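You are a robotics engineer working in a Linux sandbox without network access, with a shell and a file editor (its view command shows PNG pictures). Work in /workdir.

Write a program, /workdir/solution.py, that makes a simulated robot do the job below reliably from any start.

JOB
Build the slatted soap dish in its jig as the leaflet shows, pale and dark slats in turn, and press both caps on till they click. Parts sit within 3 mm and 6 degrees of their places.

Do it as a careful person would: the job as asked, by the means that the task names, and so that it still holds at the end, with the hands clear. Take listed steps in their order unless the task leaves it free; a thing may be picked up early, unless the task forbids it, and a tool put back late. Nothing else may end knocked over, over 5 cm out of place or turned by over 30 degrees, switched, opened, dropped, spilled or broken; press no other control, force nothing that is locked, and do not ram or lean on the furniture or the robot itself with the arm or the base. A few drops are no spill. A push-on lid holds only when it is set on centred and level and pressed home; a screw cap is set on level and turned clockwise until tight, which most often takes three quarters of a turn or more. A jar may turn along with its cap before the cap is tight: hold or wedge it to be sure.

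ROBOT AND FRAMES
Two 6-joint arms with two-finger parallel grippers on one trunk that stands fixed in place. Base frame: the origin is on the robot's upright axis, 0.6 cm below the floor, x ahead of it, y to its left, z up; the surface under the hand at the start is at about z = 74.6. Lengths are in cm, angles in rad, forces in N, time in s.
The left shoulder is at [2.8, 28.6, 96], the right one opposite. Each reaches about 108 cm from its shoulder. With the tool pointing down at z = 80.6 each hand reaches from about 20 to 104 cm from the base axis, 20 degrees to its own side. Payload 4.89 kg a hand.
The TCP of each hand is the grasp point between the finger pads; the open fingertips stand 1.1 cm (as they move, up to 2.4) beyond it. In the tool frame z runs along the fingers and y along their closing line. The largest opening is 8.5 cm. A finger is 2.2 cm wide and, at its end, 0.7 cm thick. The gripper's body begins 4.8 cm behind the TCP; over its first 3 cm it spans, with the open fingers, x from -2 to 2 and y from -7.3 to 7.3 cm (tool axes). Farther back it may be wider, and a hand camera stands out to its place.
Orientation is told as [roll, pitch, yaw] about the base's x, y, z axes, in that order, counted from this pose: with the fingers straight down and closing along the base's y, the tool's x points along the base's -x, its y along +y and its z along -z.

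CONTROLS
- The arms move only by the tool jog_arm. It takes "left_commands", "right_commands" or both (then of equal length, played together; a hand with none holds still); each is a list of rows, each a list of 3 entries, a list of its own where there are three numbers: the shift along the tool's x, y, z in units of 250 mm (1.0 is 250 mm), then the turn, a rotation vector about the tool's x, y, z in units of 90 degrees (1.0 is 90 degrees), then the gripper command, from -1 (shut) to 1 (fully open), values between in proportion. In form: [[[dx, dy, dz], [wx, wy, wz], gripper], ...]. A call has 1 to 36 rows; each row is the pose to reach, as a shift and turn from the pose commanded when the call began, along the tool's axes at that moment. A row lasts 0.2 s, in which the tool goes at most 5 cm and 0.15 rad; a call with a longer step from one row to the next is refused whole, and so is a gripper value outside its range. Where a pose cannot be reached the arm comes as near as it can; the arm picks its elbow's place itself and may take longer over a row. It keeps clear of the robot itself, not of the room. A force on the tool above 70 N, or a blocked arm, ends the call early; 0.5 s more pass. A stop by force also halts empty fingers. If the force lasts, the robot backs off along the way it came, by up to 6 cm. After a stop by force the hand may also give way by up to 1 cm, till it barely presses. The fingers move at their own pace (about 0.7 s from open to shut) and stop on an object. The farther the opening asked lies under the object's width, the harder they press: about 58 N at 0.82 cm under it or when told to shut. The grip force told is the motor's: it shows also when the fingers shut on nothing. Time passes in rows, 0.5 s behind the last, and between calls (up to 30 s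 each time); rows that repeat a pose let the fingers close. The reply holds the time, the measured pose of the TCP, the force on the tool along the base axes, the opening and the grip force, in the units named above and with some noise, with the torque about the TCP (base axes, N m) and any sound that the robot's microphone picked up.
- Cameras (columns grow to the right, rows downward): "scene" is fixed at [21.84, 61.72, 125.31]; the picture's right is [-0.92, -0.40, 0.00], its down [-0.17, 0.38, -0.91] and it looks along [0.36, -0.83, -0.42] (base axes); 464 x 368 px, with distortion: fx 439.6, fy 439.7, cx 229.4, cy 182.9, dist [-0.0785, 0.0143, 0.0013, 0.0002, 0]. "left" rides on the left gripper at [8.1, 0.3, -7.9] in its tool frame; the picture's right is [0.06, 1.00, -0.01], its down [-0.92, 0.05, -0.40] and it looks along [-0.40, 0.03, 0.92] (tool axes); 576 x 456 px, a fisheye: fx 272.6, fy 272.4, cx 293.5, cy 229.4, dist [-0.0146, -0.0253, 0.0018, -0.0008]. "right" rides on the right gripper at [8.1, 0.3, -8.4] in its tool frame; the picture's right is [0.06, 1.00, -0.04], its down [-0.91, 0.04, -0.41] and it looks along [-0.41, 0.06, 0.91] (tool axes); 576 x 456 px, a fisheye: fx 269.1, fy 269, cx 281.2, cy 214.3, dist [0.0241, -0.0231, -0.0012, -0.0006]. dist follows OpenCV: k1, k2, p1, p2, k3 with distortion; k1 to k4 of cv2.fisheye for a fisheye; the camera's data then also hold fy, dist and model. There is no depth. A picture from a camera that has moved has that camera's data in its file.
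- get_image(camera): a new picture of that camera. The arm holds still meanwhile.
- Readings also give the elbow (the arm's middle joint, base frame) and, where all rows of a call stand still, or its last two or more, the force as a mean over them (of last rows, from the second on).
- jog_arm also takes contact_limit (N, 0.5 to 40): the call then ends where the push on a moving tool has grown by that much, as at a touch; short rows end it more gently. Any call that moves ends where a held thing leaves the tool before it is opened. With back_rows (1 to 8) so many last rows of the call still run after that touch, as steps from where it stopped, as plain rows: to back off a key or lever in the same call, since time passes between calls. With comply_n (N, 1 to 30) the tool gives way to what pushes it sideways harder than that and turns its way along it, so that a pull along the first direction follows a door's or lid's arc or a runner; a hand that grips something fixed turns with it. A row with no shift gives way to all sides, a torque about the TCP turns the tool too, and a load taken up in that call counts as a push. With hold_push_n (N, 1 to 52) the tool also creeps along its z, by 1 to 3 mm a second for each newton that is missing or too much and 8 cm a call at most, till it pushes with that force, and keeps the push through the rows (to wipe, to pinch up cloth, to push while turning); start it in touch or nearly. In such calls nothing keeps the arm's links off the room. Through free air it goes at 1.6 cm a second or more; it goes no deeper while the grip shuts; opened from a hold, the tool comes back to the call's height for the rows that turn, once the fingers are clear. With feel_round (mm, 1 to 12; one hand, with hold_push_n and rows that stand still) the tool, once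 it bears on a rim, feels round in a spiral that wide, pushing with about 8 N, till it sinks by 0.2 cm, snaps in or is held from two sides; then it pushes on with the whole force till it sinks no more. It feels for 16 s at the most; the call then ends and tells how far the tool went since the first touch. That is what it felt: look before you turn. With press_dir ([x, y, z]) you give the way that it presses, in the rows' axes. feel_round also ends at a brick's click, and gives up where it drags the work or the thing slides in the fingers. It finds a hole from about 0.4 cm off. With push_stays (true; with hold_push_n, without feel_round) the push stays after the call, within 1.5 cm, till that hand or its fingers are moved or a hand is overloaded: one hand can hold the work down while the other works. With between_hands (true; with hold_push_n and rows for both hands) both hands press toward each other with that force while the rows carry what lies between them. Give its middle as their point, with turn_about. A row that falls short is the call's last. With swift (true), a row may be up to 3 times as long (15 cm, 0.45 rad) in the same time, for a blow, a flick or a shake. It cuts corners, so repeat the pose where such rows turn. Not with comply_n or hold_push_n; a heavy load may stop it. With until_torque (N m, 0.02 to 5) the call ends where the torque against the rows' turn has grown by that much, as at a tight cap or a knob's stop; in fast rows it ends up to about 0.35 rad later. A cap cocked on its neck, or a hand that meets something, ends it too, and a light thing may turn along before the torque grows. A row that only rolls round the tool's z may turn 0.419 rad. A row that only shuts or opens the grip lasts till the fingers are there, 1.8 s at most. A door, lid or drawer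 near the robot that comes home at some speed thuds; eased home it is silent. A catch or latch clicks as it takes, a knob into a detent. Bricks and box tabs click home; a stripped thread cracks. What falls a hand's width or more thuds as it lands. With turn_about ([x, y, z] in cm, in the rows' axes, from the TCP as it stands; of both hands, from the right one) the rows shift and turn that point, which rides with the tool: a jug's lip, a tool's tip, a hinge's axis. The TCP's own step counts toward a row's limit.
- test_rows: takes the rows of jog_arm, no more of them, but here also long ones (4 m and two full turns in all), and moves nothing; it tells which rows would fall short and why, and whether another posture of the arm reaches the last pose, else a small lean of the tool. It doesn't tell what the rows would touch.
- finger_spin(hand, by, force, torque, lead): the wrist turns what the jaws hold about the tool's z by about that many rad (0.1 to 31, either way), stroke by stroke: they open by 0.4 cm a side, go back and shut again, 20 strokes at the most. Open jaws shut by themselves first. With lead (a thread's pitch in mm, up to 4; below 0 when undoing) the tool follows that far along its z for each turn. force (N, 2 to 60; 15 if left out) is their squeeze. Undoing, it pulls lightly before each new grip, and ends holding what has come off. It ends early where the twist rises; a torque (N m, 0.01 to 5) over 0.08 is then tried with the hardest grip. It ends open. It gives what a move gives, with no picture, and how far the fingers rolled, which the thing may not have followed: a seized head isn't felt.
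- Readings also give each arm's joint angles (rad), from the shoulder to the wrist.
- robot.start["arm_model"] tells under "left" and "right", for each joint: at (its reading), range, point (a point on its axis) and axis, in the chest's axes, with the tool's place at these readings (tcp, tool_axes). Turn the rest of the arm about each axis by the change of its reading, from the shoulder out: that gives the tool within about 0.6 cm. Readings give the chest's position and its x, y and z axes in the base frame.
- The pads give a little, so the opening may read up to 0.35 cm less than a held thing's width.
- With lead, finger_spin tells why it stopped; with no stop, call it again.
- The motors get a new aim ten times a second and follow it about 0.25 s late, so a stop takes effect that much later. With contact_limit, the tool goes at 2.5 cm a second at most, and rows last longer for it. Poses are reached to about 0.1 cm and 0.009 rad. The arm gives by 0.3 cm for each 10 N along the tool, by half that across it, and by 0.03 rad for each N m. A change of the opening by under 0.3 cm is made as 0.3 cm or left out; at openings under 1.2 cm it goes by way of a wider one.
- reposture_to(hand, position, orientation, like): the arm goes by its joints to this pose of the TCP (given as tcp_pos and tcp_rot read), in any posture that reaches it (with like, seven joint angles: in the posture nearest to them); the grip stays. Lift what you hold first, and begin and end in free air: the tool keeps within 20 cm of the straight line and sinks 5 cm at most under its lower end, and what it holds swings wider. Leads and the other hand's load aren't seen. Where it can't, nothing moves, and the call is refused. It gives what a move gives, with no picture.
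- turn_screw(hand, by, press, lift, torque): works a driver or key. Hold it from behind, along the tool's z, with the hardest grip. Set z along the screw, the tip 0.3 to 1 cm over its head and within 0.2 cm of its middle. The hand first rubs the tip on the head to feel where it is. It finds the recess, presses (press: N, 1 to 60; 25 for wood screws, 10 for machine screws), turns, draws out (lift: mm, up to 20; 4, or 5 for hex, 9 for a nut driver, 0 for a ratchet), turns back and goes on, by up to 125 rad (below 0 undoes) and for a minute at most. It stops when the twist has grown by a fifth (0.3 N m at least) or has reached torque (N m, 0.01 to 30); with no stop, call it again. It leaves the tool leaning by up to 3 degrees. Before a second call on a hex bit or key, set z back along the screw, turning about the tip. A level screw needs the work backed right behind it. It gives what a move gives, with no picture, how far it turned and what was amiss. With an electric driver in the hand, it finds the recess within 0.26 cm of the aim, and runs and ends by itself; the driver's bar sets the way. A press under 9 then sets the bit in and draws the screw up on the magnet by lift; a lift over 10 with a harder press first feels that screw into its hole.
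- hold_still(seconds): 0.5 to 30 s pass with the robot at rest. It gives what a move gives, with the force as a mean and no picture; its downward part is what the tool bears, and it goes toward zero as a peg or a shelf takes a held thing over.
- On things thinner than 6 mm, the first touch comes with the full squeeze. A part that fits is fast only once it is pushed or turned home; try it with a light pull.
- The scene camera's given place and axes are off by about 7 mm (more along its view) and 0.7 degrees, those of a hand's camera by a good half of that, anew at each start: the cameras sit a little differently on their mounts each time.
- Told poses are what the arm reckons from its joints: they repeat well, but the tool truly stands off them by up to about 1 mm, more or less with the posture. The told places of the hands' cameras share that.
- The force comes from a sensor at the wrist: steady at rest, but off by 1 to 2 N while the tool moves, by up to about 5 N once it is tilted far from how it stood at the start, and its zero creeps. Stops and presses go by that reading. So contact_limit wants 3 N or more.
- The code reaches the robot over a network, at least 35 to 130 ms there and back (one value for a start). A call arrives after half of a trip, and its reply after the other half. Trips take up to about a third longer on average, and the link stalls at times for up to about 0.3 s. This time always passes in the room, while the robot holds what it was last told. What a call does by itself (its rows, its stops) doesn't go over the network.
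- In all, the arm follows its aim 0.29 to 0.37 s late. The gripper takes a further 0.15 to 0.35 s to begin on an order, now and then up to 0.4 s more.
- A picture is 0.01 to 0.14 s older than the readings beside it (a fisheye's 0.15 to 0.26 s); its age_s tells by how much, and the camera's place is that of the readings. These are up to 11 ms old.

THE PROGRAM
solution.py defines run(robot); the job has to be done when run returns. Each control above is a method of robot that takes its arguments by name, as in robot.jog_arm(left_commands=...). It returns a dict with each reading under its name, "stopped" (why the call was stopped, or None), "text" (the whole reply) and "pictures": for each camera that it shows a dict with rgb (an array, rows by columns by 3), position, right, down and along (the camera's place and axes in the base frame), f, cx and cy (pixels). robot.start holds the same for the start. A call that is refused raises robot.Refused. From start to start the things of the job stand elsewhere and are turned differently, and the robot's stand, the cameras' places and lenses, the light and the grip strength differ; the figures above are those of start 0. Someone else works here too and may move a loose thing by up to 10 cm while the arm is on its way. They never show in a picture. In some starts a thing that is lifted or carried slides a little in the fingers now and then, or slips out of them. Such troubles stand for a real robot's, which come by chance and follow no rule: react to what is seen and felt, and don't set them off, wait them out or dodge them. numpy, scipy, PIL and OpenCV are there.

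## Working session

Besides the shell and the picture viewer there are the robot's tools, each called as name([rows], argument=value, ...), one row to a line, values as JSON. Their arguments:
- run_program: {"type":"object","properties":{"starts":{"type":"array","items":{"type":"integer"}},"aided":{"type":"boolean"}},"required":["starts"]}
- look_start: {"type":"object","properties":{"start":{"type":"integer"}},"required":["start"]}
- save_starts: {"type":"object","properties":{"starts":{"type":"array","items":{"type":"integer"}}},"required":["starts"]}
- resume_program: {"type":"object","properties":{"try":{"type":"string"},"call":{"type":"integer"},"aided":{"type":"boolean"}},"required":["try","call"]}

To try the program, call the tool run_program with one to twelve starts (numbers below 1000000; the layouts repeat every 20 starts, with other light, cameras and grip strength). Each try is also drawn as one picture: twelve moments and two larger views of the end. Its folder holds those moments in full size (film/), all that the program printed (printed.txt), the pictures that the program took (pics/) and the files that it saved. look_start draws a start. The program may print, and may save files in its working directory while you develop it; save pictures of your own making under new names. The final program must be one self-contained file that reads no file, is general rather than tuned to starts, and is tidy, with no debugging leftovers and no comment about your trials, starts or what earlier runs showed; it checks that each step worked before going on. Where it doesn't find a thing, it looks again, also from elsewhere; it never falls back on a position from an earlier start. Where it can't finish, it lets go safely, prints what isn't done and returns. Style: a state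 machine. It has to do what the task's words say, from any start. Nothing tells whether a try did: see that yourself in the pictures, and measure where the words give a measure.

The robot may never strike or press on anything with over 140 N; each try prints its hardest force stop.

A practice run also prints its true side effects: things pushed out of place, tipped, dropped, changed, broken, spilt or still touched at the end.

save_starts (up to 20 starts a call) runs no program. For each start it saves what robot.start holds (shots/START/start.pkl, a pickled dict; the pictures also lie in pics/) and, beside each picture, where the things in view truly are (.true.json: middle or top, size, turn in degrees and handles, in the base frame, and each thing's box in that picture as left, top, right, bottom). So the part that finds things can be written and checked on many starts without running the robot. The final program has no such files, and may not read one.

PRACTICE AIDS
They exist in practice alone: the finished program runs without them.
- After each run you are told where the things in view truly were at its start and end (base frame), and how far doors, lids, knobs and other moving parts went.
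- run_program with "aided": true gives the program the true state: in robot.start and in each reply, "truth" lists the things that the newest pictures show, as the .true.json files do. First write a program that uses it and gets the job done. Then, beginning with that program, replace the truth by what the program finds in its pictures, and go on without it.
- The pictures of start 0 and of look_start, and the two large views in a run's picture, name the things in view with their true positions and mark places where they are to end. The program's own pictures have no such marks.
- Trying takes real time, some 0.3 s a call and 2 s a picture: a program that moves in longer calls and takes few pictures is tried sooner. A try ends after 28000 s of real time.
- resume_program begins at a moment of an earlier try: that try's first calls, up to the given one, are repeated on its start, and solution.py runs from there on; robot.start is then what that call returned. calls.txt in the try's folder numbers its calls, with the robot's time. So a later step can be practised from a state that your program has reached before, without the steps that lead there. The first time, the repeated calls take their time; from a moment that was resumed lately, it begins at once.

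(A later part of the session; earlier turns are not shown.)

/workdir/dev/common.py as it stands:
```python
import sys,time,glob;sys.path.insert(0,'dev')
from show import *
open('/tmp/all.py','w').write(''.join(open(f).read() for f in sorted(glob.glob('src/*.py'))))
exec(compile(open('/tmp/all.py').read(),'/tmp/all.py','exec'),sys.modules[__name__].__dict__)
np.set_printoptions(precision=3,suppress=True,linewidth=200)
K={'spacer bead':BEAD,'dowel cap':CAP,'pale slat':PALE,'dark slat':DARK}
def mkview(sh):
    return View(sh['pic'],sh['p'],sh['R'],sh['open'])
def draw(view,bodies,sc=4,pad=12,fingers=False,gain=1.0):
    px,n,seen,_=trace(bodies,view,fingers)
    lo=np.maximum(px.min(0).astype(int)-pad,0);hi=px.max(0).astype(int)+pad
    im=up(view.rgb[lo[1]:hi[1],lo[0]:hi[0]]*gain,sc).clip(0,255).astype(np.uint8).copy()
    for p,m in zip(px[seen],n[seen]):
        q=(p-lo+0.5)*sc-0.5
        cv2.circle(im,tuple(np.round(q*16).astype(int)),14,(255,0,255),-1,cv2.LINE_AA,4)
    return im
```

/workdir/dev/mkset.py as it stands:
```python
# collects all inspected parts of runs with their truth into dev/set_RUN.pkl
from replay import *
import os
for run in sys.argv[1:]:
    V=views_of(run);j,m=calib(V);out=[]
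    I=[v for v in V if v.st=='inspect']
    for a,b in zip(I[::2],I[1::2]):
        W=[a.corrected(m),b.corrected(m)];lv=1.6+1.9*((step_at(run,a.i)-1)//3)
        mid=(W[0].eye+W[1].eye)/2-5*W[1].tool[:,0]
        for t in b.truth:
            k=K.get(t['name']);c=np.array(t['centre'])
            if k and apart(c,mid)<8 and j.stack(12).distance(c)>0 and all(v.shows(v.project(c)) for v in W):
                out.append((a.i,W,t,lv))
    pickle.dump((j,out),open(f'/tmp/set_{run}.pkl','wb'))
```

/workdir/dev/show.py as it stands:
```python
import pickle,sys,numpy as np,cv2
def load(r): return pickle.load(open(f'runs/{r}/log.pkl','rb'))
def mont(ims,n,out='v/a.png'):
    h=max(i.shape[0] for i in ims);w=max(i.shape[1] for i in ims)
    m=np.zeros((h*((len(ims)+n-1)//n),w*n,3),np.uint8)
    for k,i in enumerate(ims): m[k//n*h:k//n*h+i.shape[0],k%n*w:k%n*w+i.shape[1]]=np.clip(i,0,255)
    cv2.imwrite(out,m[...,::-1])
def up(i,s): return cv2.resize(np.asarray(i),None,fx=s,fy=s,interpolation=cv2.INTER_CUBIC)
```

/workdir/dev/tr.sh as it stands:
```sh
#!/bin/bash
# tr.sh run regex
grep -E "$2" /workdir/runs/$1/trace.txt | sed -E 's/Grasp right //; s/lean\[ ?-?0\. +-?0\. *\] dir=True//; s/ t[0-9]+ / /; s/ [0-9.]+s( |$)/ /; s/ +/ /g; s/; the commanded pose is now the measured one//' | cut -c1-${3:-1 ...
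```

run_program(starts=[126,113,105,100], aided=true)

```text
start 126: the program ran to its end; ended at 2599 s after 1117 calls; force stops 0; side effects: none; picture: runs/013_start126/film.png
truly, at the start (base frame, cm): spacer bead middle [86.5, -30.8, 75.1], turned 172.0 degrees; spacer bead middle [75.9, -22.6, 75.1], turned 89.0 degrees; pale slat middle [64.7, -34.8, 75.1], turned -95.0 degrees; spacer bead middle [73.9, -28.5, 75.1], turned -177.0 degrees; spacer bead middle [87.7, -19.6, 75.1], turned -51.0 degrees; dark slat middle [68.3, -52.1, 75.1], turned 146.0 degrees; spacer bead middle [86.5, -25.2, 75.1], turned -140.0 degrees; spacer bead middle [88.6, -14.2, 75.1], turned -4.0 degrees; pale slat middle [86.6, -39.3, 75.1], turned 139.0 degrees; spacer bead middle [86.3, 9.1, 75.1], turned -128.0 degrees; spacer bead middle [94.1, -9.4, 75.1], turned 0.0 degrees; dark slat middle [94.4, -50.1, 75.1], turned -122.0 degrees; dowel cap middle [73.7, -16.8, 75.3], turned -37.0 degrees; dowel cap middle [88.7, -10.7, 75.3], turned -7.0 degrees
truly, at the end (base frame, cm): spacer bead middle [82.4, -25.6, 80.4], turned -164.0 degrees; pale slat middle [82.8, -21.7, 77.6], turned -94.0 degrees; spacer bead middle [83.0, -17.7, 78.5], turned 179.0 degrees; dark slat middle [82.7, -21.7, 83.2], turned 86.0 degrees; spacer bead middle [82.4, -25.6, 82.3], turned 21.0 degrees; pale slat middle [82.7, -21.7, 81.3], turned 86.0 degrees; spacer bead middle [83.0, -17.7, 80.4], turned -132.0 degrees; spacer bead middle [82.4, -25.6, 78.5], turned -21.0 degrees; dark slat middle [82.8, -21.6, 79.5], turned -95.0 degrees; dowel cap middle [82.4, -25.6, 84.5], turned 175.0 degrees; dowel cap middle [83.0, -17.7, 84.5], turned -11.0 degrees
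jig at [ 82.31 -21.5   74.72], scale 0.991
step 1: bead in place
step 2, AIM: the bead is not in the fingers
step 2: bead in place
step 3, AIM: the pale slat is not in the fingers
step 3, AIM: the pale slat is not in the fingers
step 3: pale slat in place
step 4, AIM: the bead is not in the fingers
step 4, AIM: the bead is not in the fingers
step 4: bead in place
step 5, AIM: the bead is not in the fingers
step 5: bead in place
step 6: dark slat in place
step 7: bead in place
step 8, GRASP: the bead is no longer where it was
step 8, GRASP: the fingers hold more than the bead
step 8, GRASP: the fingers hold more than the bead
step 8: bead in place
step 9, AIM: the pale slat is not in the fingers
step 9: pale slat in place
step 10: bead in place
step 11, AIM: the bead is not in the fingers
step 11, THREAD: the bead is not in the fingers
step 11, CHECK: the bead is not seen in its place
step 11: bead in place
step 12, AIM: the dark slat is not in the fingers
step 12, AIM: the dark slat is not in the fingers
step 12: dark slat in place
step 13: cap in place
step 14, AIM: the cap is not in the fingers
step 14, THREAD: the cap is not in the fingers
step 14, PRESS: the cap is not in its place
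step 14: cap in place
The soap dish is built.

start 113: the program ran to its end; ended at 902 s after 450 calls; force stops 0; side effects: none; picture: runs/013_start113/film.png
truly, at the start (base frame, cm): spacer bead middle [54.1, -37.4, 76.1], turned 151.0 degrees; spacer bead middle [73.6, -18.5, 76.1], turned -32.0 degrees; pale slat middle [64.6, -53.6, 76.1], turned 1.0 degrees; spacer bead middle [57.9, -38.3, 76.1], turned 61.0 degrees; spacer bead middle [55.6, -4.0, 76.1], turned 98.0 degrees; dark slat middle [48.9, -55.3, 76.1], turned -88.0 degrees; spacer bead middle [54.2, 12.8, 76.1], turned 70.0 degrees; spacer bead middle [59.0, -20.2, 76.1], turned -103.0 degrees; pale slat middle [50.1, -37.2, 76.1], turned -101.0 degrees; spacer bead middle [50.5, -9.7, 76.1], turned 42.0 degrees; spacer bead middle [65.0, -6.4, 76.1], turned 128.0 degrees; dark slat middle [66.8, -35.0, 76.1], turned 39.0 degrees; dowel cap middle [57.6, 2.1, 76.3], turned -56.0 degrees; dowel cap middle [69.0, -28.2, 76.3], turned 119.0 degrees; dowelled slat middle [65.3, -25.0, 80.8], turned -92.0 degrees; soap dish work board middle [65.3, -25.0, 75.8], turned -92.0 degrees
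truly, at the end (base frame, cm): spacer bead middle [65.4, -21.3, 79.5], turned 158.0 degrees; spacer bead middle [65.2, -29.0, 77.6], turned -19.0 degrees; pale slat middle [61.2, -28.4, 76.6], turned 90.0 degrees; spacer bead middle [65.1, -29.1, 79.5], turned 66.0 degrees; spacer bead middle [55.6, -4.0, 76.1], turned 98.0 degrees; dark slat middle [65.2, -25.2, 80.4], turned -92.0 degrees; spacer bead middle [54.2, 12.8, 76.1], turned 70.0 degrees; spacer bead middle [65.4, -21.3, 77.6], turned -82.0 degrees; pale slat middle [65.3, -25.2, 78.5], turned -92.0 degrees; spacer bead middle [65.4, -21.3, 81.3], turned 39.0 degrees; spacer bead middle [65.1, -29.1, 81.3], turned 101.0 degrees; dark slat middle [66.8, -35.0, 76.1], turned 39.0 degrees; dowel cap middle [57.6, 2.1, 76.3], turned -56.0 degrees; dowel cap middle [69.0, -28.2, 76.3], turned 119.0 degrees; dowelled slat middle [65.3, -25.1, 80.8], turned -92.0 degrees; soap dish work board middle [65.3, -25.0, 75.8], turned -92.0 degrees
jig at [ 65.23 -25.14  75.58], scale 0.975
step 1: bead in place
step 2: bead in place
step 3, AIM: the pale slat is not in the fingers
step 3: pale slat in place
step 4, AIM: the bead is not in the fingers
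step 4, GRASP: the fingers came down on something
step 4: bead in place
step 5: bead in place
step 6, AIM: the dark slat is not in the fingers
step 6, AIM: the dark slat is not in the fingers
step 6: dark slat in place
step 7, AIM: the bead is not in the fingers
step 7: bead in place
step 8: bead in place
Not done: no pale slat was found that could be taken; still to go on: pale slat, bead, bead, dark slat, cap, cap

start 105: the program ran to its end; ended at 1571 s after 876 calls; force stops 0; side effects: sd cap0 on the floor; picture: runs/013_start105/film.png
truly, at the start (base frame, cm): spacer bead middle [70.2, 1.0, 75.0], turned -31.0 degrees; spacer bead middle [93.0, -30.5, 75.0], turned 97.0 degrees; pale slat middle [88.0, -56.8, 75.0], turned 33.0 degrees; spacer bead middle [83.3, 10.8, 75.0], turned -47.0 degrees; spacer bead middle [86.9, -29.8, 75.0], turned 166.0 degrees; dark slat middle [77.1, -41.1, 75.0], turned -137.0 degrees; spacer bead middle [72.3, 8.2, 75.0], turned -82.0 degrees; spacer bead middle [83.8, 5.8, 75.0], turned 86.0 degrees; pale slat middle [69.3, -37.3, 75.0], turned 117.0 degrees; spacer bead middle [91.8, -0.2, 75.0], turned -162.0 degrees; spacer bead middle [87.8, -15.9, 75.0], turned 61.0 degrees; dark slat middle [69.5, -22.4, 75.0], turned 134.0 degrees; dowel cap middle [76.6, 10.5, 75.2], turned 163.0 degrees; dowel cap middle [94.2, -16.8, 75.2], turned -138.0 degrees; dowelled slat middle [82.3, -28.6, 79.8], turned -96.0 degrees; soap dish work board middle [82.3, -28.6, 74.8], turned -96.0 degrees
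truly, at the end (base frame, cm): spacer bead middle [82.4, -32.6, 78.4], turned -35.0 degrees; spacer bead middle [83.3, -24.8, 78.4], turned 90.0 degrees; pale slat middle [82.8, -28.8, 81.2], turned 83.0 degrees; spacer bead middle [82.3, -32.7, 82.2], turned -127.0 degrees; spacer bead middle [83.3, -24.8, 76.6], turned 86.0 degrees; dark slat middle [82.8, -28.8, 79.4], turned -97.0 degrees; spacer bead middle [83.3, -24.7, 80.3], turned -80.0 degrees; spacer bead middle [82.3, -32.7, 80.3], turned 70.0 degrees; pale slat middle [82.8, -28.8, 77.5], turned 84.0 degrees; spacer bead middle [83.2, -24.8, 82.2], turned -166.0 degrees; spacer bead middle [82.4, -32.7, 76.6], turned 60.0 degrees; dark slat middle [82.8, -28.7, 83.1], turned 83.0 degrees; dowel cap middle [94.8, 65.5, 0.4], turned -58.0 degrees; dowel cap middle [83.2, -24.8, 84.5], turned -147.0 degrees
jig at [ 82.32 -28.61  74.57], scale 0.993
step 1: bead in place
step 2: bead in place
step 3, THREAD: the pale slat is not in the fingers
step 3: pale slat in place
step 4: bead in place
step 5: bead in place
step 6, AIM: the dark slat is not in the fingers
step 6, AIM: the dark slat is not in the fingers
step 6: dark slat in place
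step 7, AIM: the bead is not in the fingers
step 7: bead in place
step 8, AIM: the bead is not in the fingers
step 8: bead in place
step 9, AIM: the pale slat is not in the fingers
step 9, AIM: the pale slat is not in the fingers
step 9: pale slat in place
step 10: bead in place
step 11, SET_DOWN: stopped in row 16 (right hand): the held thing left the tool; the commanded pose is now the measured one
step 11, AIM: the bead is not in the fingers
step 11: bead in place
step 12, AIM: the dark slat is not in the fingers
step 12, AIM: the dark slat is not in the fingers
step 12: dark slat in place
step 13, AIM: the cap is not in the fingers
step 13, AIM: the cap is not in the fingers
step 13: cap in place
step 14, AIM: the cap is not in the fingers
Not done: no cap was found that could be taken; still to go on: cap

start 100: the program ran to its end; ended at 2343 s after 1251 calls; force stops 0; side effects: sd slat1 was dropped, not set down; picture: runs/013_start100/film.png
truly, at the start (base frame, cm): spacer bead middle [47.6, 0.4, 75.1], turned -53.0 degrees; spacer bead middle [60.5, 17.2, 75.9], turned -104.0 degrees; pale slat middle [59.6, -34.4, 76.0], turned -34.0 degrees; spacer bead middle [61.6, -18.0, 75.9], turned -75.0 degrees; spacer bead middle [77.6, -7.3, 75.9], turned -110.0 degrees; dark slat middle [46.1, -45.7, 75.9], turned 136.0 degrees; spacer bead middle [59.1, -8.8, 75.9], turned 85.0 degrees; spacer bead middle [78.1, -10.5, 75.9], turned -15.0 degrees; pale slat middle [70.9, -32.6, 76.0], turned 58.0 degrees; spacer bead middle [74.1, 4.1, 75.9], turned -46.0 degrees; spacer bead middle [54.3, 4.9, 75.9], turned -153.0 degrees; dark slat middle [75.3, -49.3, 76.0], turned 90.0 degrees; dowel cap middle [66.8, 17.4, 76.2], turned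 -88.0 degrees; dowel cap middle [79.3, -18.6, 76.2], turned -25.0 degrees; dowelled slat middle [65.2, -20.9, 80.7], turned -94.0 degrees; soap dish work board middle [65.2, -20.9, 75.7], turned -94.0 degrees
truly, at the end (base frame, cm): spacer bead middle [65.0, -24.7, 81.2], turned -132.0 degrees; spacer bead middle [54.5, -28.7, 76.9], turned -113.0 degrees; pale slat middle [65.2, -20.8, 78.4], turned -94.0 degrees; spacer bead middle [65.6, -16.9, 83.0], turned -71.0 degrees; spacer bead middle [65.5, -16.9, 77.5], turned -112.0 degrees; dark slat middle [65.2, -20.8, 80.3], turned 86.0 degrees; spacer bead middle [65.0, -24.7, 77.5], turned 67.0 degrees; spacer bead middle [65.5, -16.9, 79.3], turned 19.0 degrees; pale slat middle [65.3, -20.8, 82.1], turned 86.0 degrees; spacer bead middle [65.0, -24.7, 79.3], turned 81.0 degrees; spacer bead middle [65.5, -16.9, 81.2], turned -160.0 degrees; dark slat middle [54.7, -28.2, 76.0], turned 89.0 degrees; dowel cap middle [66.8, 17.4, 76.2], turned -88.0 degrees; dowel cap middle [79.3, -18.6, 76.2], turned -25.0 degrees
jig at [ 65.2  -20.89  75.44], scale 0.978
step 1, AIM: the bead is not in the fingers
step 1, AIM: the bead is not in the fingers
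step 1: bead in place
step 2: bead in place
step 3, AIM: the pale slat is not in the fingers
step 3, AIM: the pale slat is not in the fingers
step 3, AIM: stopped in row 10 (right hand): the held thing left the tool; the commanded pose is now the measured one
step 3: pale slat in place
step 4: bead in place
step 5, AIM: stopped in row 14 (right hand): the held thing left the tool; the commanded pose is now the measured one
step 5, AIM: the bead is not in the fingers
step 5: bead in place
step 6, AIM: the dark slat is not in the fingers
step 6, THREAD: the dark slat is not in the fingers
step 6: dark slat in place
step 7, AIM: the bead is not in the fingers
step 7: bead in place
step 8: bead in place
step 9, GRASP: the pale slat is not in the fingers
step 9, GRASP: the fingers came down on something
step 9, GRASP: the fingers came down on something
step 9: pale slat in place
step 10: bead in place
step 11, AIM: stopped in row 16 (right hand): the held thing left the tool; the commanded pose is now the measured one
step 11, GRASP: the fingers hold more than the bead
step 11, GRASP: the fingers hold more than the bead
step 11, GRASP: the bead is no longer where it was
step 11, GRASP: the bead is no longer where it was
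step 11, GRASP: the bead is no longer where it was
Not done: still to go on: bead, dark slat, cap, cap
```

```bash
cd /workdir; cat > dev/drift.py <<'EOF'
from common import *
for run in sys.argv[1:]:
    D=load(run);last=None;li=0
    for i,(n,kw,d,st) in enumerate(D['log'],1):
        for t in d.get('truth') or []:
            if 'board' in t['name'] and n=='get_image':
                c=np.array(t['centre'][:2])
                if last is not None and np.abs(c-last).max()>.05:
                    sts=[k for k,_ in itertools.groupby(l[3] for l in D['log'][li:i])]
                    print(run,li,i,(c-last).round(1),' '.join(sts))
                last=c;li=i
EOF
python dev/drift.py 013_start126 013_start105 013_start113 013_start100 012_start117 012_start107
```

```text
013_start126 168 174 [0.1 0. ] grasp aim
013_start126 307 313 [0.1 0. ] grasp aim
013_start126 595 605 [ 0.2 -0.1] grasp set_down inspect
013_start105 148 154 [0.2 0. ] grasp aim
013_start105 249 257 [ 0.  -0.1] grasp aim recover search
013_start105 278 284 [0.1 0. ] grasp aim
013_start105 430 436 [0.1 0. ] grasp aim
013_start105 775 786 [0.  0.1] grasp set_down inspect
013_start100 898 909 [0.  0.1] grasp set_down inspect
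012_start117 86 97 [0.1 0.1] inspect grasp aim
012_start117 156 162 [0.1 0. ] grasp aim
```

View /workdir/runs/013_start126/film.png

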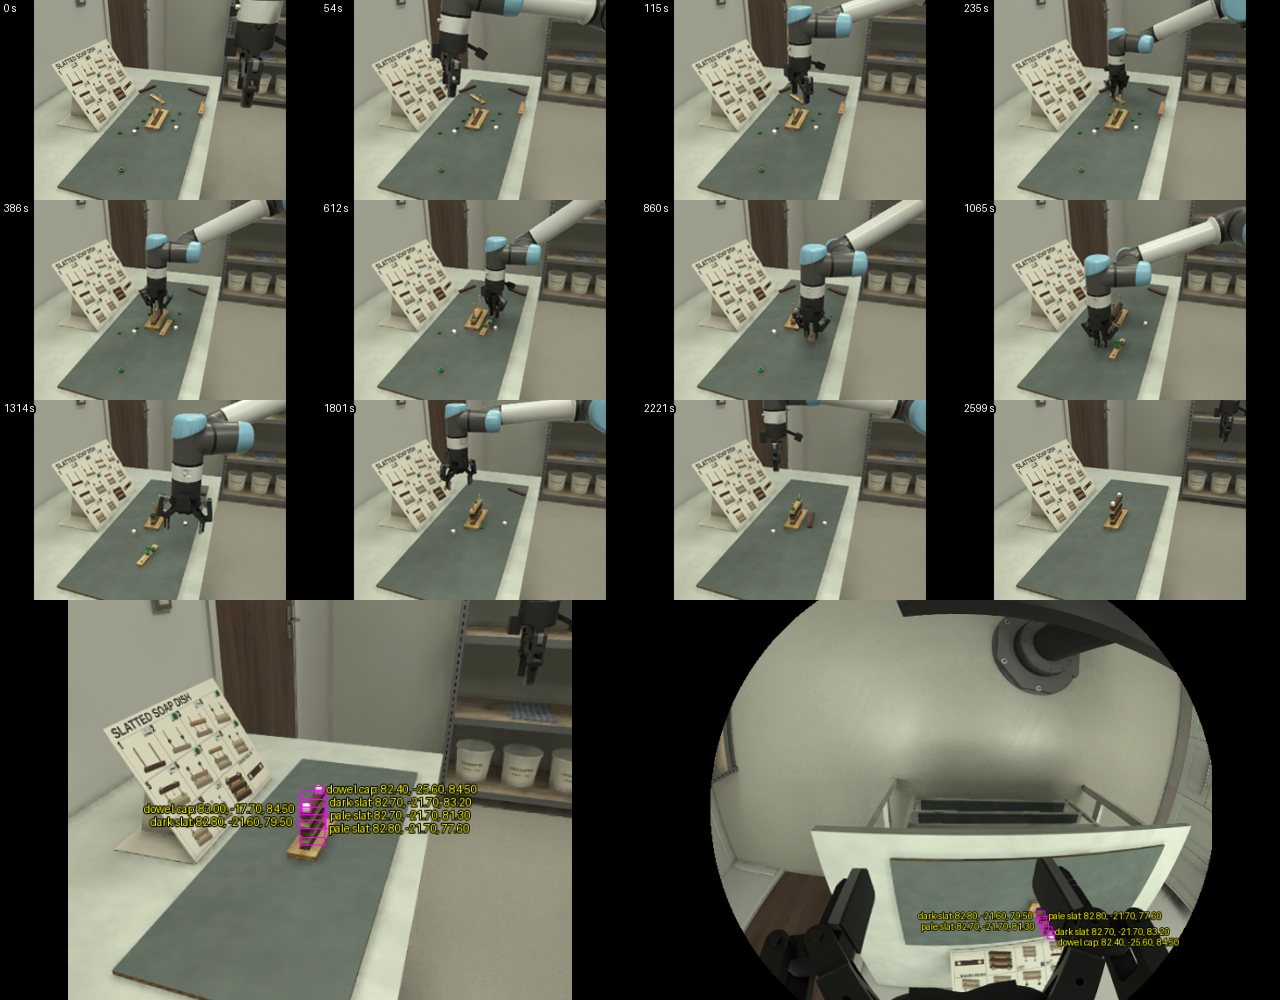

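```bash
cd /workdir; cat > dev/calls.py <<'EOF'
from common import *
D=load(sys.argv[1])
for a in sys.argv[2:]:
    lo,hi=map(int,a.split('-'))
    for i in range(lo,hi+1):
        n,kw,d,st=D['log'][i-1];h='left' if 'left_commands' in kw else 'right'
        if n=='jog_arm': print(i,st,d[h+'_tcp_pos'],d[h+'_tcp_rot'],d[h+'_wrist_force'],d[h+'_opening'],'*' if d['stopped'] else '')
EOF
python dev/calls.py 013_start105 149-153 279-283 431-435;  dev/tr.sh 013_start105 '#(14[0-9]|27[0-9]|42[0-9]) .*(inspect|grasp)'; python dev/calls.py 013_start126 169-173 596-599;  dev/tr.sh 013_start126 '#(16[0-9]|59[0-9]|58[5-9]) .*(inspect|grasp)'; python - <<'EOF'
import pickle
D=pickle.load(open('/workdir/runs/013_start105/log.pkl','rb'))
print(D['log'][150][2]['text'][:600])
EOF
```

```text
149 grasp [70.27, 1.05, 78.88] [-0.002, 0.0, 1.569] [0.0, -0.3, 0.3] 2.53 
150 grasp [70.15, 1.03, 78.49] [-0.002, 0.0, 1.569] [0.4, -0.1, 0.2] 2.53 
151 grasp [70.2, 1.05, 76.94] [-0.002, 0.0, 1.569] [-0.7, -0.8, 3.9] 2.53 
152 grasp [70.16, 1.07, 76.98] [0.0, 0.0, 1.569] [-2.0, -0.5, 5.6] 1.54 
153 aim [77.82, -23.61, 89.55] [-0.005, 0.003, 1.468] [-0.2, 0.4, -0.3] 1.54 
279 grasp [72.3, 8.17, 78.87] [0.0, 0.0, 1.573] [0.0, -0.1, 0.3] 2.53 
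280 grasp [72.26, 8.16, 78.56] [0.0, 0.0, 1.573] [-0.5, -0.3, 0.2] 2.53 
281 grasp [72.31, 8.18, 76.95] [0.0, 0.0, 1.573] [-1.0, -0.5, 3.8] 2.53 
282 grasp [72.29, 8.2, 76.99] [0.0, 0.0, 1.573] [-1.7, -0.8, 5.0] 1.54 
283 aim [78.03, -23.58, 89.56] [-0.003, 0.002, 1.461] [-0.5, 0.0, -0.1] 1.54 
431 grasp [70.66, -27.26, 78.83] [0.002, -0.001, 1.438] [-0.9, -0.1, -0.3] 2.88 
432 grasp [70.6, -27.43, 78.51] [0.002, -0.001, 1.438] [-0.3, 0.1, -0.3] 2.88 
433 grasp [70.62, -27.4, 76.92] [0.0, -0.001, 1.438] [-0.9, 0.1, 3.1] 2.88 
434 grasp [70.65, -27.41, 76.97] [0.0, 0.0, 1.438] [-2.6, -1.2, 10.0] 1.95 
435 aim [78.1, -23.71, 89.64] [0.0, 0.0, 1.457] [-0.6, -0.3, -0.5] 1.95 
#142 s5 inspect->GRASP bead [-15.11 28.21 0.45] c0.0 yaw1.6 err[-0.05 -0.01 -0.02] tilt 0/0
#146 s5 grasp->AIM held[-0.01 0. 1.92] op1.54
#272 s7 inspect->GRASP bead [-14.16 35.41 0.44] c0.0 yaw1.6 err[-0.04 -0.02 -0.01] tilt 0/0
#276 s7 grasp->AIM held[0.02 0. 1.94] op1.54
#424 s9 inspect->GRASP pale slat [-11.98 0.04 0.5 ] c0.0 yaw1.4 err[-0.08 -0.03 -0.07] tilt 0/0
#428 s9 grasp->AIM held[-0.1 0. 1.85] op1.95
169 grasp [71.87, -24.53, 78.92] [0.002, 0.0, 1.473] [0.1, 0.4, 1.0] 2.93 
170 grasp [71.86, -24.54, 78.67] [0.002, 0.0, 1.473] [-0.1, 0.5, 1.2] 2.93 
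171 grasp [71.89, -24.54, 77.06] [0.0, 0.0, 1.473] [-0.5, 0.7, 5.0] 2.93 
172 grasp [71.9, -24.53, 77.11] [0.0, 0.0, 1.475] [0.6, 1.1, 4.7] 2.0 
173 aim [77.71, -16.66, 89.79] [0.0, -0.004, 1.498] [-0.2, 0.3, 0.5] 2.0 
596 grasp [72.1, -1.96, 78.99] [-0.003, -0.001, 1.273] [0.6, 0.8, 1.7] 2.87 
597 grasp [72.14, -2.03, 78.68] [-0.003, -0.001, 1.273] [0.5, 0.7, 1.5] 2.87 
598 grasp [72.16, -2.03, 77.04] [-0.001, 0.0, 1.273] [0.1, 0.2, 4.8] 2.87 
599 grasp [72.18, -2.01, 77.09] [-0.001, 0.0, 1.273] [-1.3, -0.5, 9.2] 2.0 
#162 s3 inspect->GRASP pale slat [-10.21 -3.85 0.45] c0.0 yaw1.5 err[-0.01 0.02 -0.08] tilt 0/0
#166 s3 grasp->AIM held[-0.01 0. 1.88] op2.0
#585 s8 inspect->CHOOSE pale slat [-12. 18. 0.5] c4.3 yaw1.3 lean[0. 0.] dir=False err[-0.05 0.03 -0.12] tilt 0/0
#589 s8 inspect->GRASP pale slat [-11.98 17.98 0.5 ] c1.1 yaw1.3 err[-0.03 0.01 -0.12] tilt 0/0
#593 s8 grasp->SET_DOWN held[0.69 0. 1.82] op2.0
clock: 277.1
left_tcp_pos: [40.0, 46.91, 105.0]
left_tcp_rot: [0.0, 0.0, 0.0]
left_wrist_force: [0.3, -0.2, 0.3]
left_torque: [0.03, 0.03, 0.0]
left_opening: 8.51
left_grip_force: 0.0
left_joint angles: [-0.545, -0.415, 0.0, 2.131, 1.716, 1.571, -0.545]
left_elbow: [-8.3, 32.48, 134.89]
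right_tcp_pos: [70.2, 1.05, 76.94]
right_tcp_rot: [-0.002, 0.0, 1.569]
right_wrist_force: [-0.7, -0.8, 3.9]
right_torque: [0.02, 0.05, 0.0]
right_opening: 2.53
right_grip_force: 0.7
right_joint angles: [0.417, 0.897, 0.0, 1.25, 2.149, 1.571, -1.154]
right_elbow: [36.1, -27.9, 122.5]
right joints allow a turn ab
```

```bash
cd /workdir; dev/tr.sh 013_start113 ' s(3|4|9) (insp|search|grasp|shove|set)' 170; python dev/mkset.py 013_start126 013_start113 013_start105 013_start100;  python dev/t21.py a 013_start126 013_start113 013_start105 013_start100 | cut -c 10-140 | grep -vE 'tilt (90/(8[5-9]|90)|180/180)'
```

```text
#85 s3 inspect->GRASP pale slat [ 0.49 -28.51 0.42] c0.1 yaw0.0 err[-0.03 -0.04 0.1 ] tilt 0/0
#89 s3 grasp->AIM held[0.02 0. 2.01] op1.92
#99 s3 search->CHOOSE {'bead': 6, 'pale slat': 1, 'dark slat': 2, 'cap': 2}
#111 s3 inspect->GRASP pale slat [-14.73 -12.73 0.48] c0.3 yaw1.4 err[0.09 0.05 0.04] tilt 0/0
#115 s3 grasp->AIM held[0. 0. 2.01] op1.97
#134 s4 inspect->GRASP bead [ -6.84 -13.48 0.44] c0.0 yaw2.1 err[0.03 0.08 0.09] tilt 0/0
#138 s4 grasp->AIM held[-0.07 0. 2.05] op1.51
#148 s4 search->CHOOSE {'bead': 6, 'pale slat': 0, 'dark slat': 2, 'cap': 2}
#160 s4 inspect->GRASP bead [-6.31 -7.74 0.44] c0.0 yaw1.6 err[ 0.05 -0. 0.08] tilt 0/0
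#164 s4 grasp->the fingers came down on something 
#171 s4 search->CHOOSE {'bead': 6, 'pale slat': 1, 'dark slat': 2, 'cap': 2}
#183 s4 inspect->GRASP bead [-10.66 -12.66 0.46] c0.0 yaw1.6 err[0. 0.04 0.07] tilt 0/0
#187 s4 grasp->AIM held[0.06 0. 2.05] op1.43
#388 s9 inspect->CHOOSE 
#392 s9 search->CHOOSE {'bead': 2, 'pale slat': 2, 'dark slat': 1, 'cap': 2}
#404 s9 search->CHOOSE {'bead': 2, 'pale slat': 2, 'dark slat': 1, 'cap': 2}
#421 s9 search->CHOOSE {'bead': 2, 'pale slat': 2, 'dark slat': 1, 'cap': 2}
#433 s9 search->CHOOSE {'bead': 2, 'pale slat': 2, 'dark slat': 1, 'cap': 2}
#450 s9 search->FINISH {'bead': 2, 'pale slat': 2, 'dark slat': 1, 'cap': 2}
126 261 bead [-5.   4.9  1.4] [ 0.09  0.15 -0.92] tilt 0/0 hd 0 yaw 160.0 alt 0.430 (90, 13)
126 261 bead [-6.   2.7  1.4] [ 0.4   0.19 -0.9 ] tilt 0/180 hd 0 yaw 77.0 alt 0.542 (90, 27)
126 302 bead [-5.   4.9  1.4] [-0.03  0.01 -0.89] tilt 0/0 hd 0 yaw 160.0 alt 0.488 (90, 53)
126 324 bead [-4.9  5.   1.4] [-0.1  -0.06 -0.91] tilt 0/0 hd 0 yaw 160.0 alt 0.438 (90, 147)
126 324 bead [-6.   2.7  1.4] [ 1.51  0.08 -0.58] tilt 90/180 hd 100 yaw 77.0 alt 0.550 (90, 0)
126 340 bead [-4.9  5.   1.4] [-0.07  0.16 -0.95] tilt 0/0 hd 0 yaw 160.0 alt 0.404 (90, 40)
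126 340 bead [-6.   2.7  1.4] [ 1.51  0.28 -0.57] tilt 90/180 hd 100 yaw 77.0 alt 0.499 (90, 0)
126 355 bead not measured [-9.2  8.   1.7] 90
126 355 bead [-10.8   7.7   1.4] [ 0.12  0.11 -0.9 ] tilt 0/180 hd 0 yaw 76.0 alt 0.483 (90, 13)
126 394 bead [-6.8 15.7  1.4] [ 0.34  0.44 -0.9 ] tilt 0/180 hd 0 yaw 76.0 alt 0.348 (90, 80)
126 398 bead [-5.8 18.   1.4] [ 0.15 -0.36 -0.88] tilt 0/0 hd 0 yaw 159.0 alt 0.516 (90, 147)
126 413 bead [-5.8 18.   1.4] [-0.21  0.43 -0.9 ] tilt 0/0 hd 0 yaw 159.0 alt 0.410 (90, 153)
126 436 bead [-5.8 18.   1.4] [-0.14  0.35 -0.9 ] tilt 0/0 hd 0 yaw 159.0 alt 0.438 (90, 40)
126 436 bead [-6.8 15.7  1.4] [ 0.11  0.15 -0.92] tilt 0/180 hd 0 yaw 76.0 alt 0.384 (90, 153)
126 456 bead [-5.8 18.   1.4] [ 0.02  0.19 -0.94] tilt 0/0 hd 0 yaw 159.0 alt 0.410 (90, 20)
126 456 bead [-6.8 15.7  1.4] [ 0.09  0.04 -0.94] tilt 0/180 hd 0 yaw 76.0 alt 0.386 (90, 153)
126 482 bead [-5.7 17.9  1.4] [-0.08  0.11 -0.93] tilt 0/0 hd 0 yaw 153.0 alt 0.469 (90, 147)
126 482 bead [-6.8 15.7  1.4] [ 1.61  0.31 -0.58] tilt 90/180 hd 93 yaw 71.0 alt 0.591 (90, 160)
126 508 bead [-5.1 15.9  1.7] [-1.43 -0.04 -1.25] tilt 0/90 hd 0 yaw -175.0 alt 0.447 (90, 160)
126 508 bead [-5.5 17.9  1.4] [ 0.14  0.01 -0.94] tilt 0/0 hd 0 yaw 153.0 alt 0.525 (90, 147)
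126 508 bead [-6.6 15.7  1.4] [ 0.07 -0.04 -0.95] tilt 0/180 hd 0 yaw 71.0 alt 0.447 (90, 160)
126 523 bead [-10.8  19.7   1.4] [ 0.14  0.05 -0.9 ] tilt 0/180 hd 0 yaw 71.0 alt 0.391 (90, -7)
126 539 bead [-4.8 19.8  1.4] [ 0.17 -0.01 -0.96] tilt 0/180 hd 0 yaw 72.0 alt 0.307 (90, -7)
126 554 bead [-7.6 26.   1.4] [ 0.19 -1.65 -0.57] tilt 90/0 hd 93 yaw 153.0 alt 0.427 (90, 40)
126 554 bead [-8.8 23.8  1.4] [ 0.12  0.35 -0.91] tilt 0/180 hd 0 yaw 71.0 alt 0.557 (90, 33)
126 570 bead [-12.8  29.7   1.4] [ 0.03  0.41 -0.91] tilt 0/180 hd 0 yaw 71.0 alt 0.371 (90, 100)
126 590 bead [-11.6  18.    1.4] [ 0.11  0.13 -0.92] tilt 0/0 hd 0 yaw 152.0 alt 0.508 (90, 127)
126 590 bead [-12.8  15.8   1.4] [ 1.79  0.1  -0.58] tilt 90/180 hd 93 yaw 71.0 alt 0.533 (0, 0)
126 605 bead [-9.7 10.   1.4] [ 0.28  0.05 -0.91] tilt 0/0 hd 0 yaw 104.0 alt 0.445 (90, 107)
126 605 bead [-12.1   9.1   1.4] [ 0.23 -0.05 -0.9 ] tilt 0/180 hd 0 yaw 25.0 alt 0.496 (90, 113)
126 609 bead [-9.7 10.   1.4] [ 0.02  0.04 -0.89] tilt 0/0 hd 0 yaw 104.0 alt 0.411 (90, 133)
126 651 bead [-9.7 10.   1.4] [ 0.15  0.01 -0.94] tilt 0/0 hd 0 yaw 104.0 alt 0.394 (90, 160)
126 651 bead [-12.1   9.1   1.4] [ 0.1  -0.09 -0.93] tilt 0/180 hd 0 yaw 25.0 alt 0.336 (90, 67)
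126 677 bead [-3.3  5.1  1.3] [ 0.06  0.17 -0.81] tilt 0/17 hd 0 yaw 151.0 alt 0.528 (90, 20)
126 677 bead [-3.7  2.7  1.4] [ 0.31  0.15 -0.9 ] tilt 0/180 hd 0 yaw 64.0 alt 0.602 (90, 13)
126 697 bead [-6.7 14.2  1.4] [ 0.04  0.01 -0.94] tilt 0/180 hd 0 yaw 65.0 alt 0.475 (90, 20)
126 745 bead not spotted [ 1.2 -1.9  7.6] 180
126 n 127 mean [ 0.07  0.03 -0.27] sd [0.32 0.2  0.47] 0.42s
113 161 pale slat not spotted [-2.1 -3.4  2. ] 174
113 208 pale slat [-3.9 -3.4  1. ] [ 0.04 -0.05 -0.09] tilt 92/90 
113 231 pale slat [-3.9 -3.4  1. ] [-0.18 -0.04 -0.05] tilt 79/90 
113 235 pale slat [-3.9 -3.4  1. ] [-0.01 -0.04 -0.02] tilt 89/90 
113 389 pale slat [-3.9 -3.4  1. ] [-0.02 -0.06 -0.08] tilt 89/90 
113 389 cap [ 3.9 -2.9  0.7] [-0.01 -0.12  0.06] tilt 90/0 hd 0 yaw 119.0 alt 0.996 (0, 0)
113 n 26 mean [-0.01 -0.06 -0.07] sd [0.05 0.03 0.04] 0.44s
105 385 pale slat [-4.4 -1.1  1.4] [-0.01  0.07 -0.07] tilt 10/10 
105 n 47 mean [0.01 0.03 0.04] sd [0.03 0.03 0.04] 0.45s
100 371 dark slat [-6.6  5.   1.1] [ 0.1  -0.02 -0.1 ] tilt 85/90 
100 387 dark slat [-6.6  5.   1.1] [ 0.07 -0.   -0.12] tilt 88/90 
100 391 dark slat [-17.5 -26.    0.5] [-0.   -0.01 -0.1 ] tilt 11/9 
100 497 dark slat [-6.6  5.   1.1] [ 0.4   0.84 -0.09] tilt 55/90 
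100 512 dark slat [-6.6  5.   1.1] [-0.   -0.02 -0.11] tilt 89/90 
100 538 dark slat [-6.4  5.   1.1] [-0.72 -0.01 -1.57] tilt 108/90 
100 561 dark slat [-6.4  5.   1.1] [-1.28  0.04  0.1 ] tilt 109/90 
100 585 dark slat [-6.4  5.   1.1] [-0.37 -0.2  -0.86] tilt 88/90 
100 684 bead [-5.9 17.6  1.5] [ 0.35 -0.21 -1.  ] tilt 0/0 hd 0 yaw -115.0 alt 0.440 (90, -7)
100 700 bead [-10.2  15.6   1.5] [-0.05  0.1  -1.01] tilt 0/0 hd 0 yaw -115.0 alt 0.302 (90, 0)
100 750 bead [-10.4  15.6   1.5] [-0.15  0.19 -1.  ] tilt 0/0 hd 0 yaw -113.0 alt 0.361 (90, 0)
100 766 bead [-8.5 11.8  1.5] [-0.06  0.16 -1.  ] tilt 0/0 hd 0 yaw -159.0 alt 0.339 (90, 60)
100 766 dark slat [-8.  12.1  0.6] [ 0.03 -0.11 -0.09] tilt 10/0 
100 786 bead [-0.4 17.8  1.5] [ 0.03  0.24 -1.01] tilt 0/0 hd 0 yaw -159.0 alt 0.375 (90, 67)
100 806 bead [-0.4 17.8  1.5] [ 0.12  0.16 -1.04] tilt 0/0 hd 0 yaw -159.0 alt 0.341 (90, 100)
100 822 bead [ 5.6 17.8  1.5] [-0.14 -0.03 -0.98] tilt 0/0 hd 0 yaw -159.0 alt 0.374 (90, 47)
100 822 dark slat [ 6.1 18.   0.6] [-0.02 -0.04 -0.14] tilt 7/0 
100 838 bead [ 9.6 15.7  1.5] [ 0.39  0.22 -1.  ] tilt 0/0 hd 0 yaw -159.0 alt 0.367 (90, 20)
100 838 dark slat [10.1 16.   0.6] [ 0.07 -0.02 -0.11] tilt 5/0 
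100 854 bead [ 7.4 21.9  1.5] [-0.    0.34 -1.03] tilt 0/0 hd 0 yaw -159.0 alt 0.274 (90, 167)
100 854 dark slat not spotted [ 8.  22.   0.6] 0
100 858 bead [ 7.4 21.9  1.5] [ 0.19  0.26 -0.98] tilt 0/0 hd 0 yaw -159.0 alt 0.379 (90, 140)
100 874 bead [ 3.4 25.9  1.5] [ 0.05  0.39 -0.99] tilt 0/0 hd 0 yaw -159.0 alt 0.268 (90, 93)
100 878 bead [ 3.4 25.9  1.5] [-0.09  0.18 -1.02] tilt 0/0 hd 0 yaw -159.0 alt 0.380 (90, 0)
100 893 bead [ 9.6 25.8  1.5] [ 0.05  0.2  -1.01] tilt 0/0 hd 0 yaw -159.0 alt 0.373 (90, 60)
100 909 bead [ 5.6 29.7  1.5] [ 0.19  0.45 -1.  ] tilt 0/0 hd 0 yaw -159.0 alt 0.317 (90, 93)
100 913 bead [ 5.6 29.7  1.5] [ 0.31  0.28 -0.99] tilt 0/0 hd 0 yaw -159.0 alt 0.390 (90, 40)
100 929 bead [ 1.5 21.7  1.5] [-0.31 -0.07 -0.98] tilt 0/0 hd 0 yaw -159.0 alt 0.369 (90, 20)
100 945 bead [-2.4 25.8  1.5] [ 0.11  0.41 -0.99] tilt 0/0 hd 0 yaw -159.0 alt 0.247 (90, 40)
100 977 bead [-0.5 29.8  1.5] [ 0.07  0.22 -1.01] tilt 0/0 hd 0 yaw -159.0 alt 0.372 (90, 67)
100 1009 bead [-8.4 25.8  1.5] [ 0.02  0.42 -1.  ] tilt 0/0 hd 0 yaw -159.0 alt 0.287 (90, 93)
100 1046 bead [-10.4  33.8   1.5] [ 0.14  0.16 -1.03] tilt 0/0 hd 0 yaw -159.0 alt 0.350 (90, 80)
100 1066 bead [-10.4  21.8   1.5] [-0.26  0.27 -0.99] tilt 0/0 hd 0 yaw -159.0 alt 0.390 (90, 33)
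100 1086 bead [-4.6 14.1  1.5] [ 0.35 -0.26 -1.  ] tilt 0/0 hd 0 yaw 155.0 alt 0.426 (90, 127)
100 1106 bead [-4.6 14.1  1.5] [ 0.3   0.23 -0.99] tilt 0/0 hd 0 yaw 155.0 alt 0.414 (90, 147)
100 1127 bead [-10.1   7.6   1.5] [ 0.24  0.12 -1.  ] tilt 0/0 hd 0 yaw -113.0 alt 0.376 (90, 40)
100 1147 bead [-10.1   7.6   1.5] [-0.3   0.18 -0.98] tilt 0/0 hd 0 yaw -113.0 alt 0.386 (90, 53)
100 1183 bead [-10.2 -12.5   1.5] [-0.21  0.22 -0.99] tilt 0/0 hd 0 yaw -113.0 alt 0.420 (90, 53)
100 1199 bead [ -6.2 -18.4   1.5] [-0.09 -0.03 -0.99] tilt 0/0 hd 0 yaw -113.0 alt 0.336 (90, 167)
100 1215 bead [-10.1 -20.5   1.5] [-0.28  0.17 -1.01] tilt 0/0 hd 0 yaw -113.0 alt 0.327 (90, 0)
100 n 107 mean [ 0.    0.03 -0.33] sd [0.19 0.15 0.43] 0.36s
```

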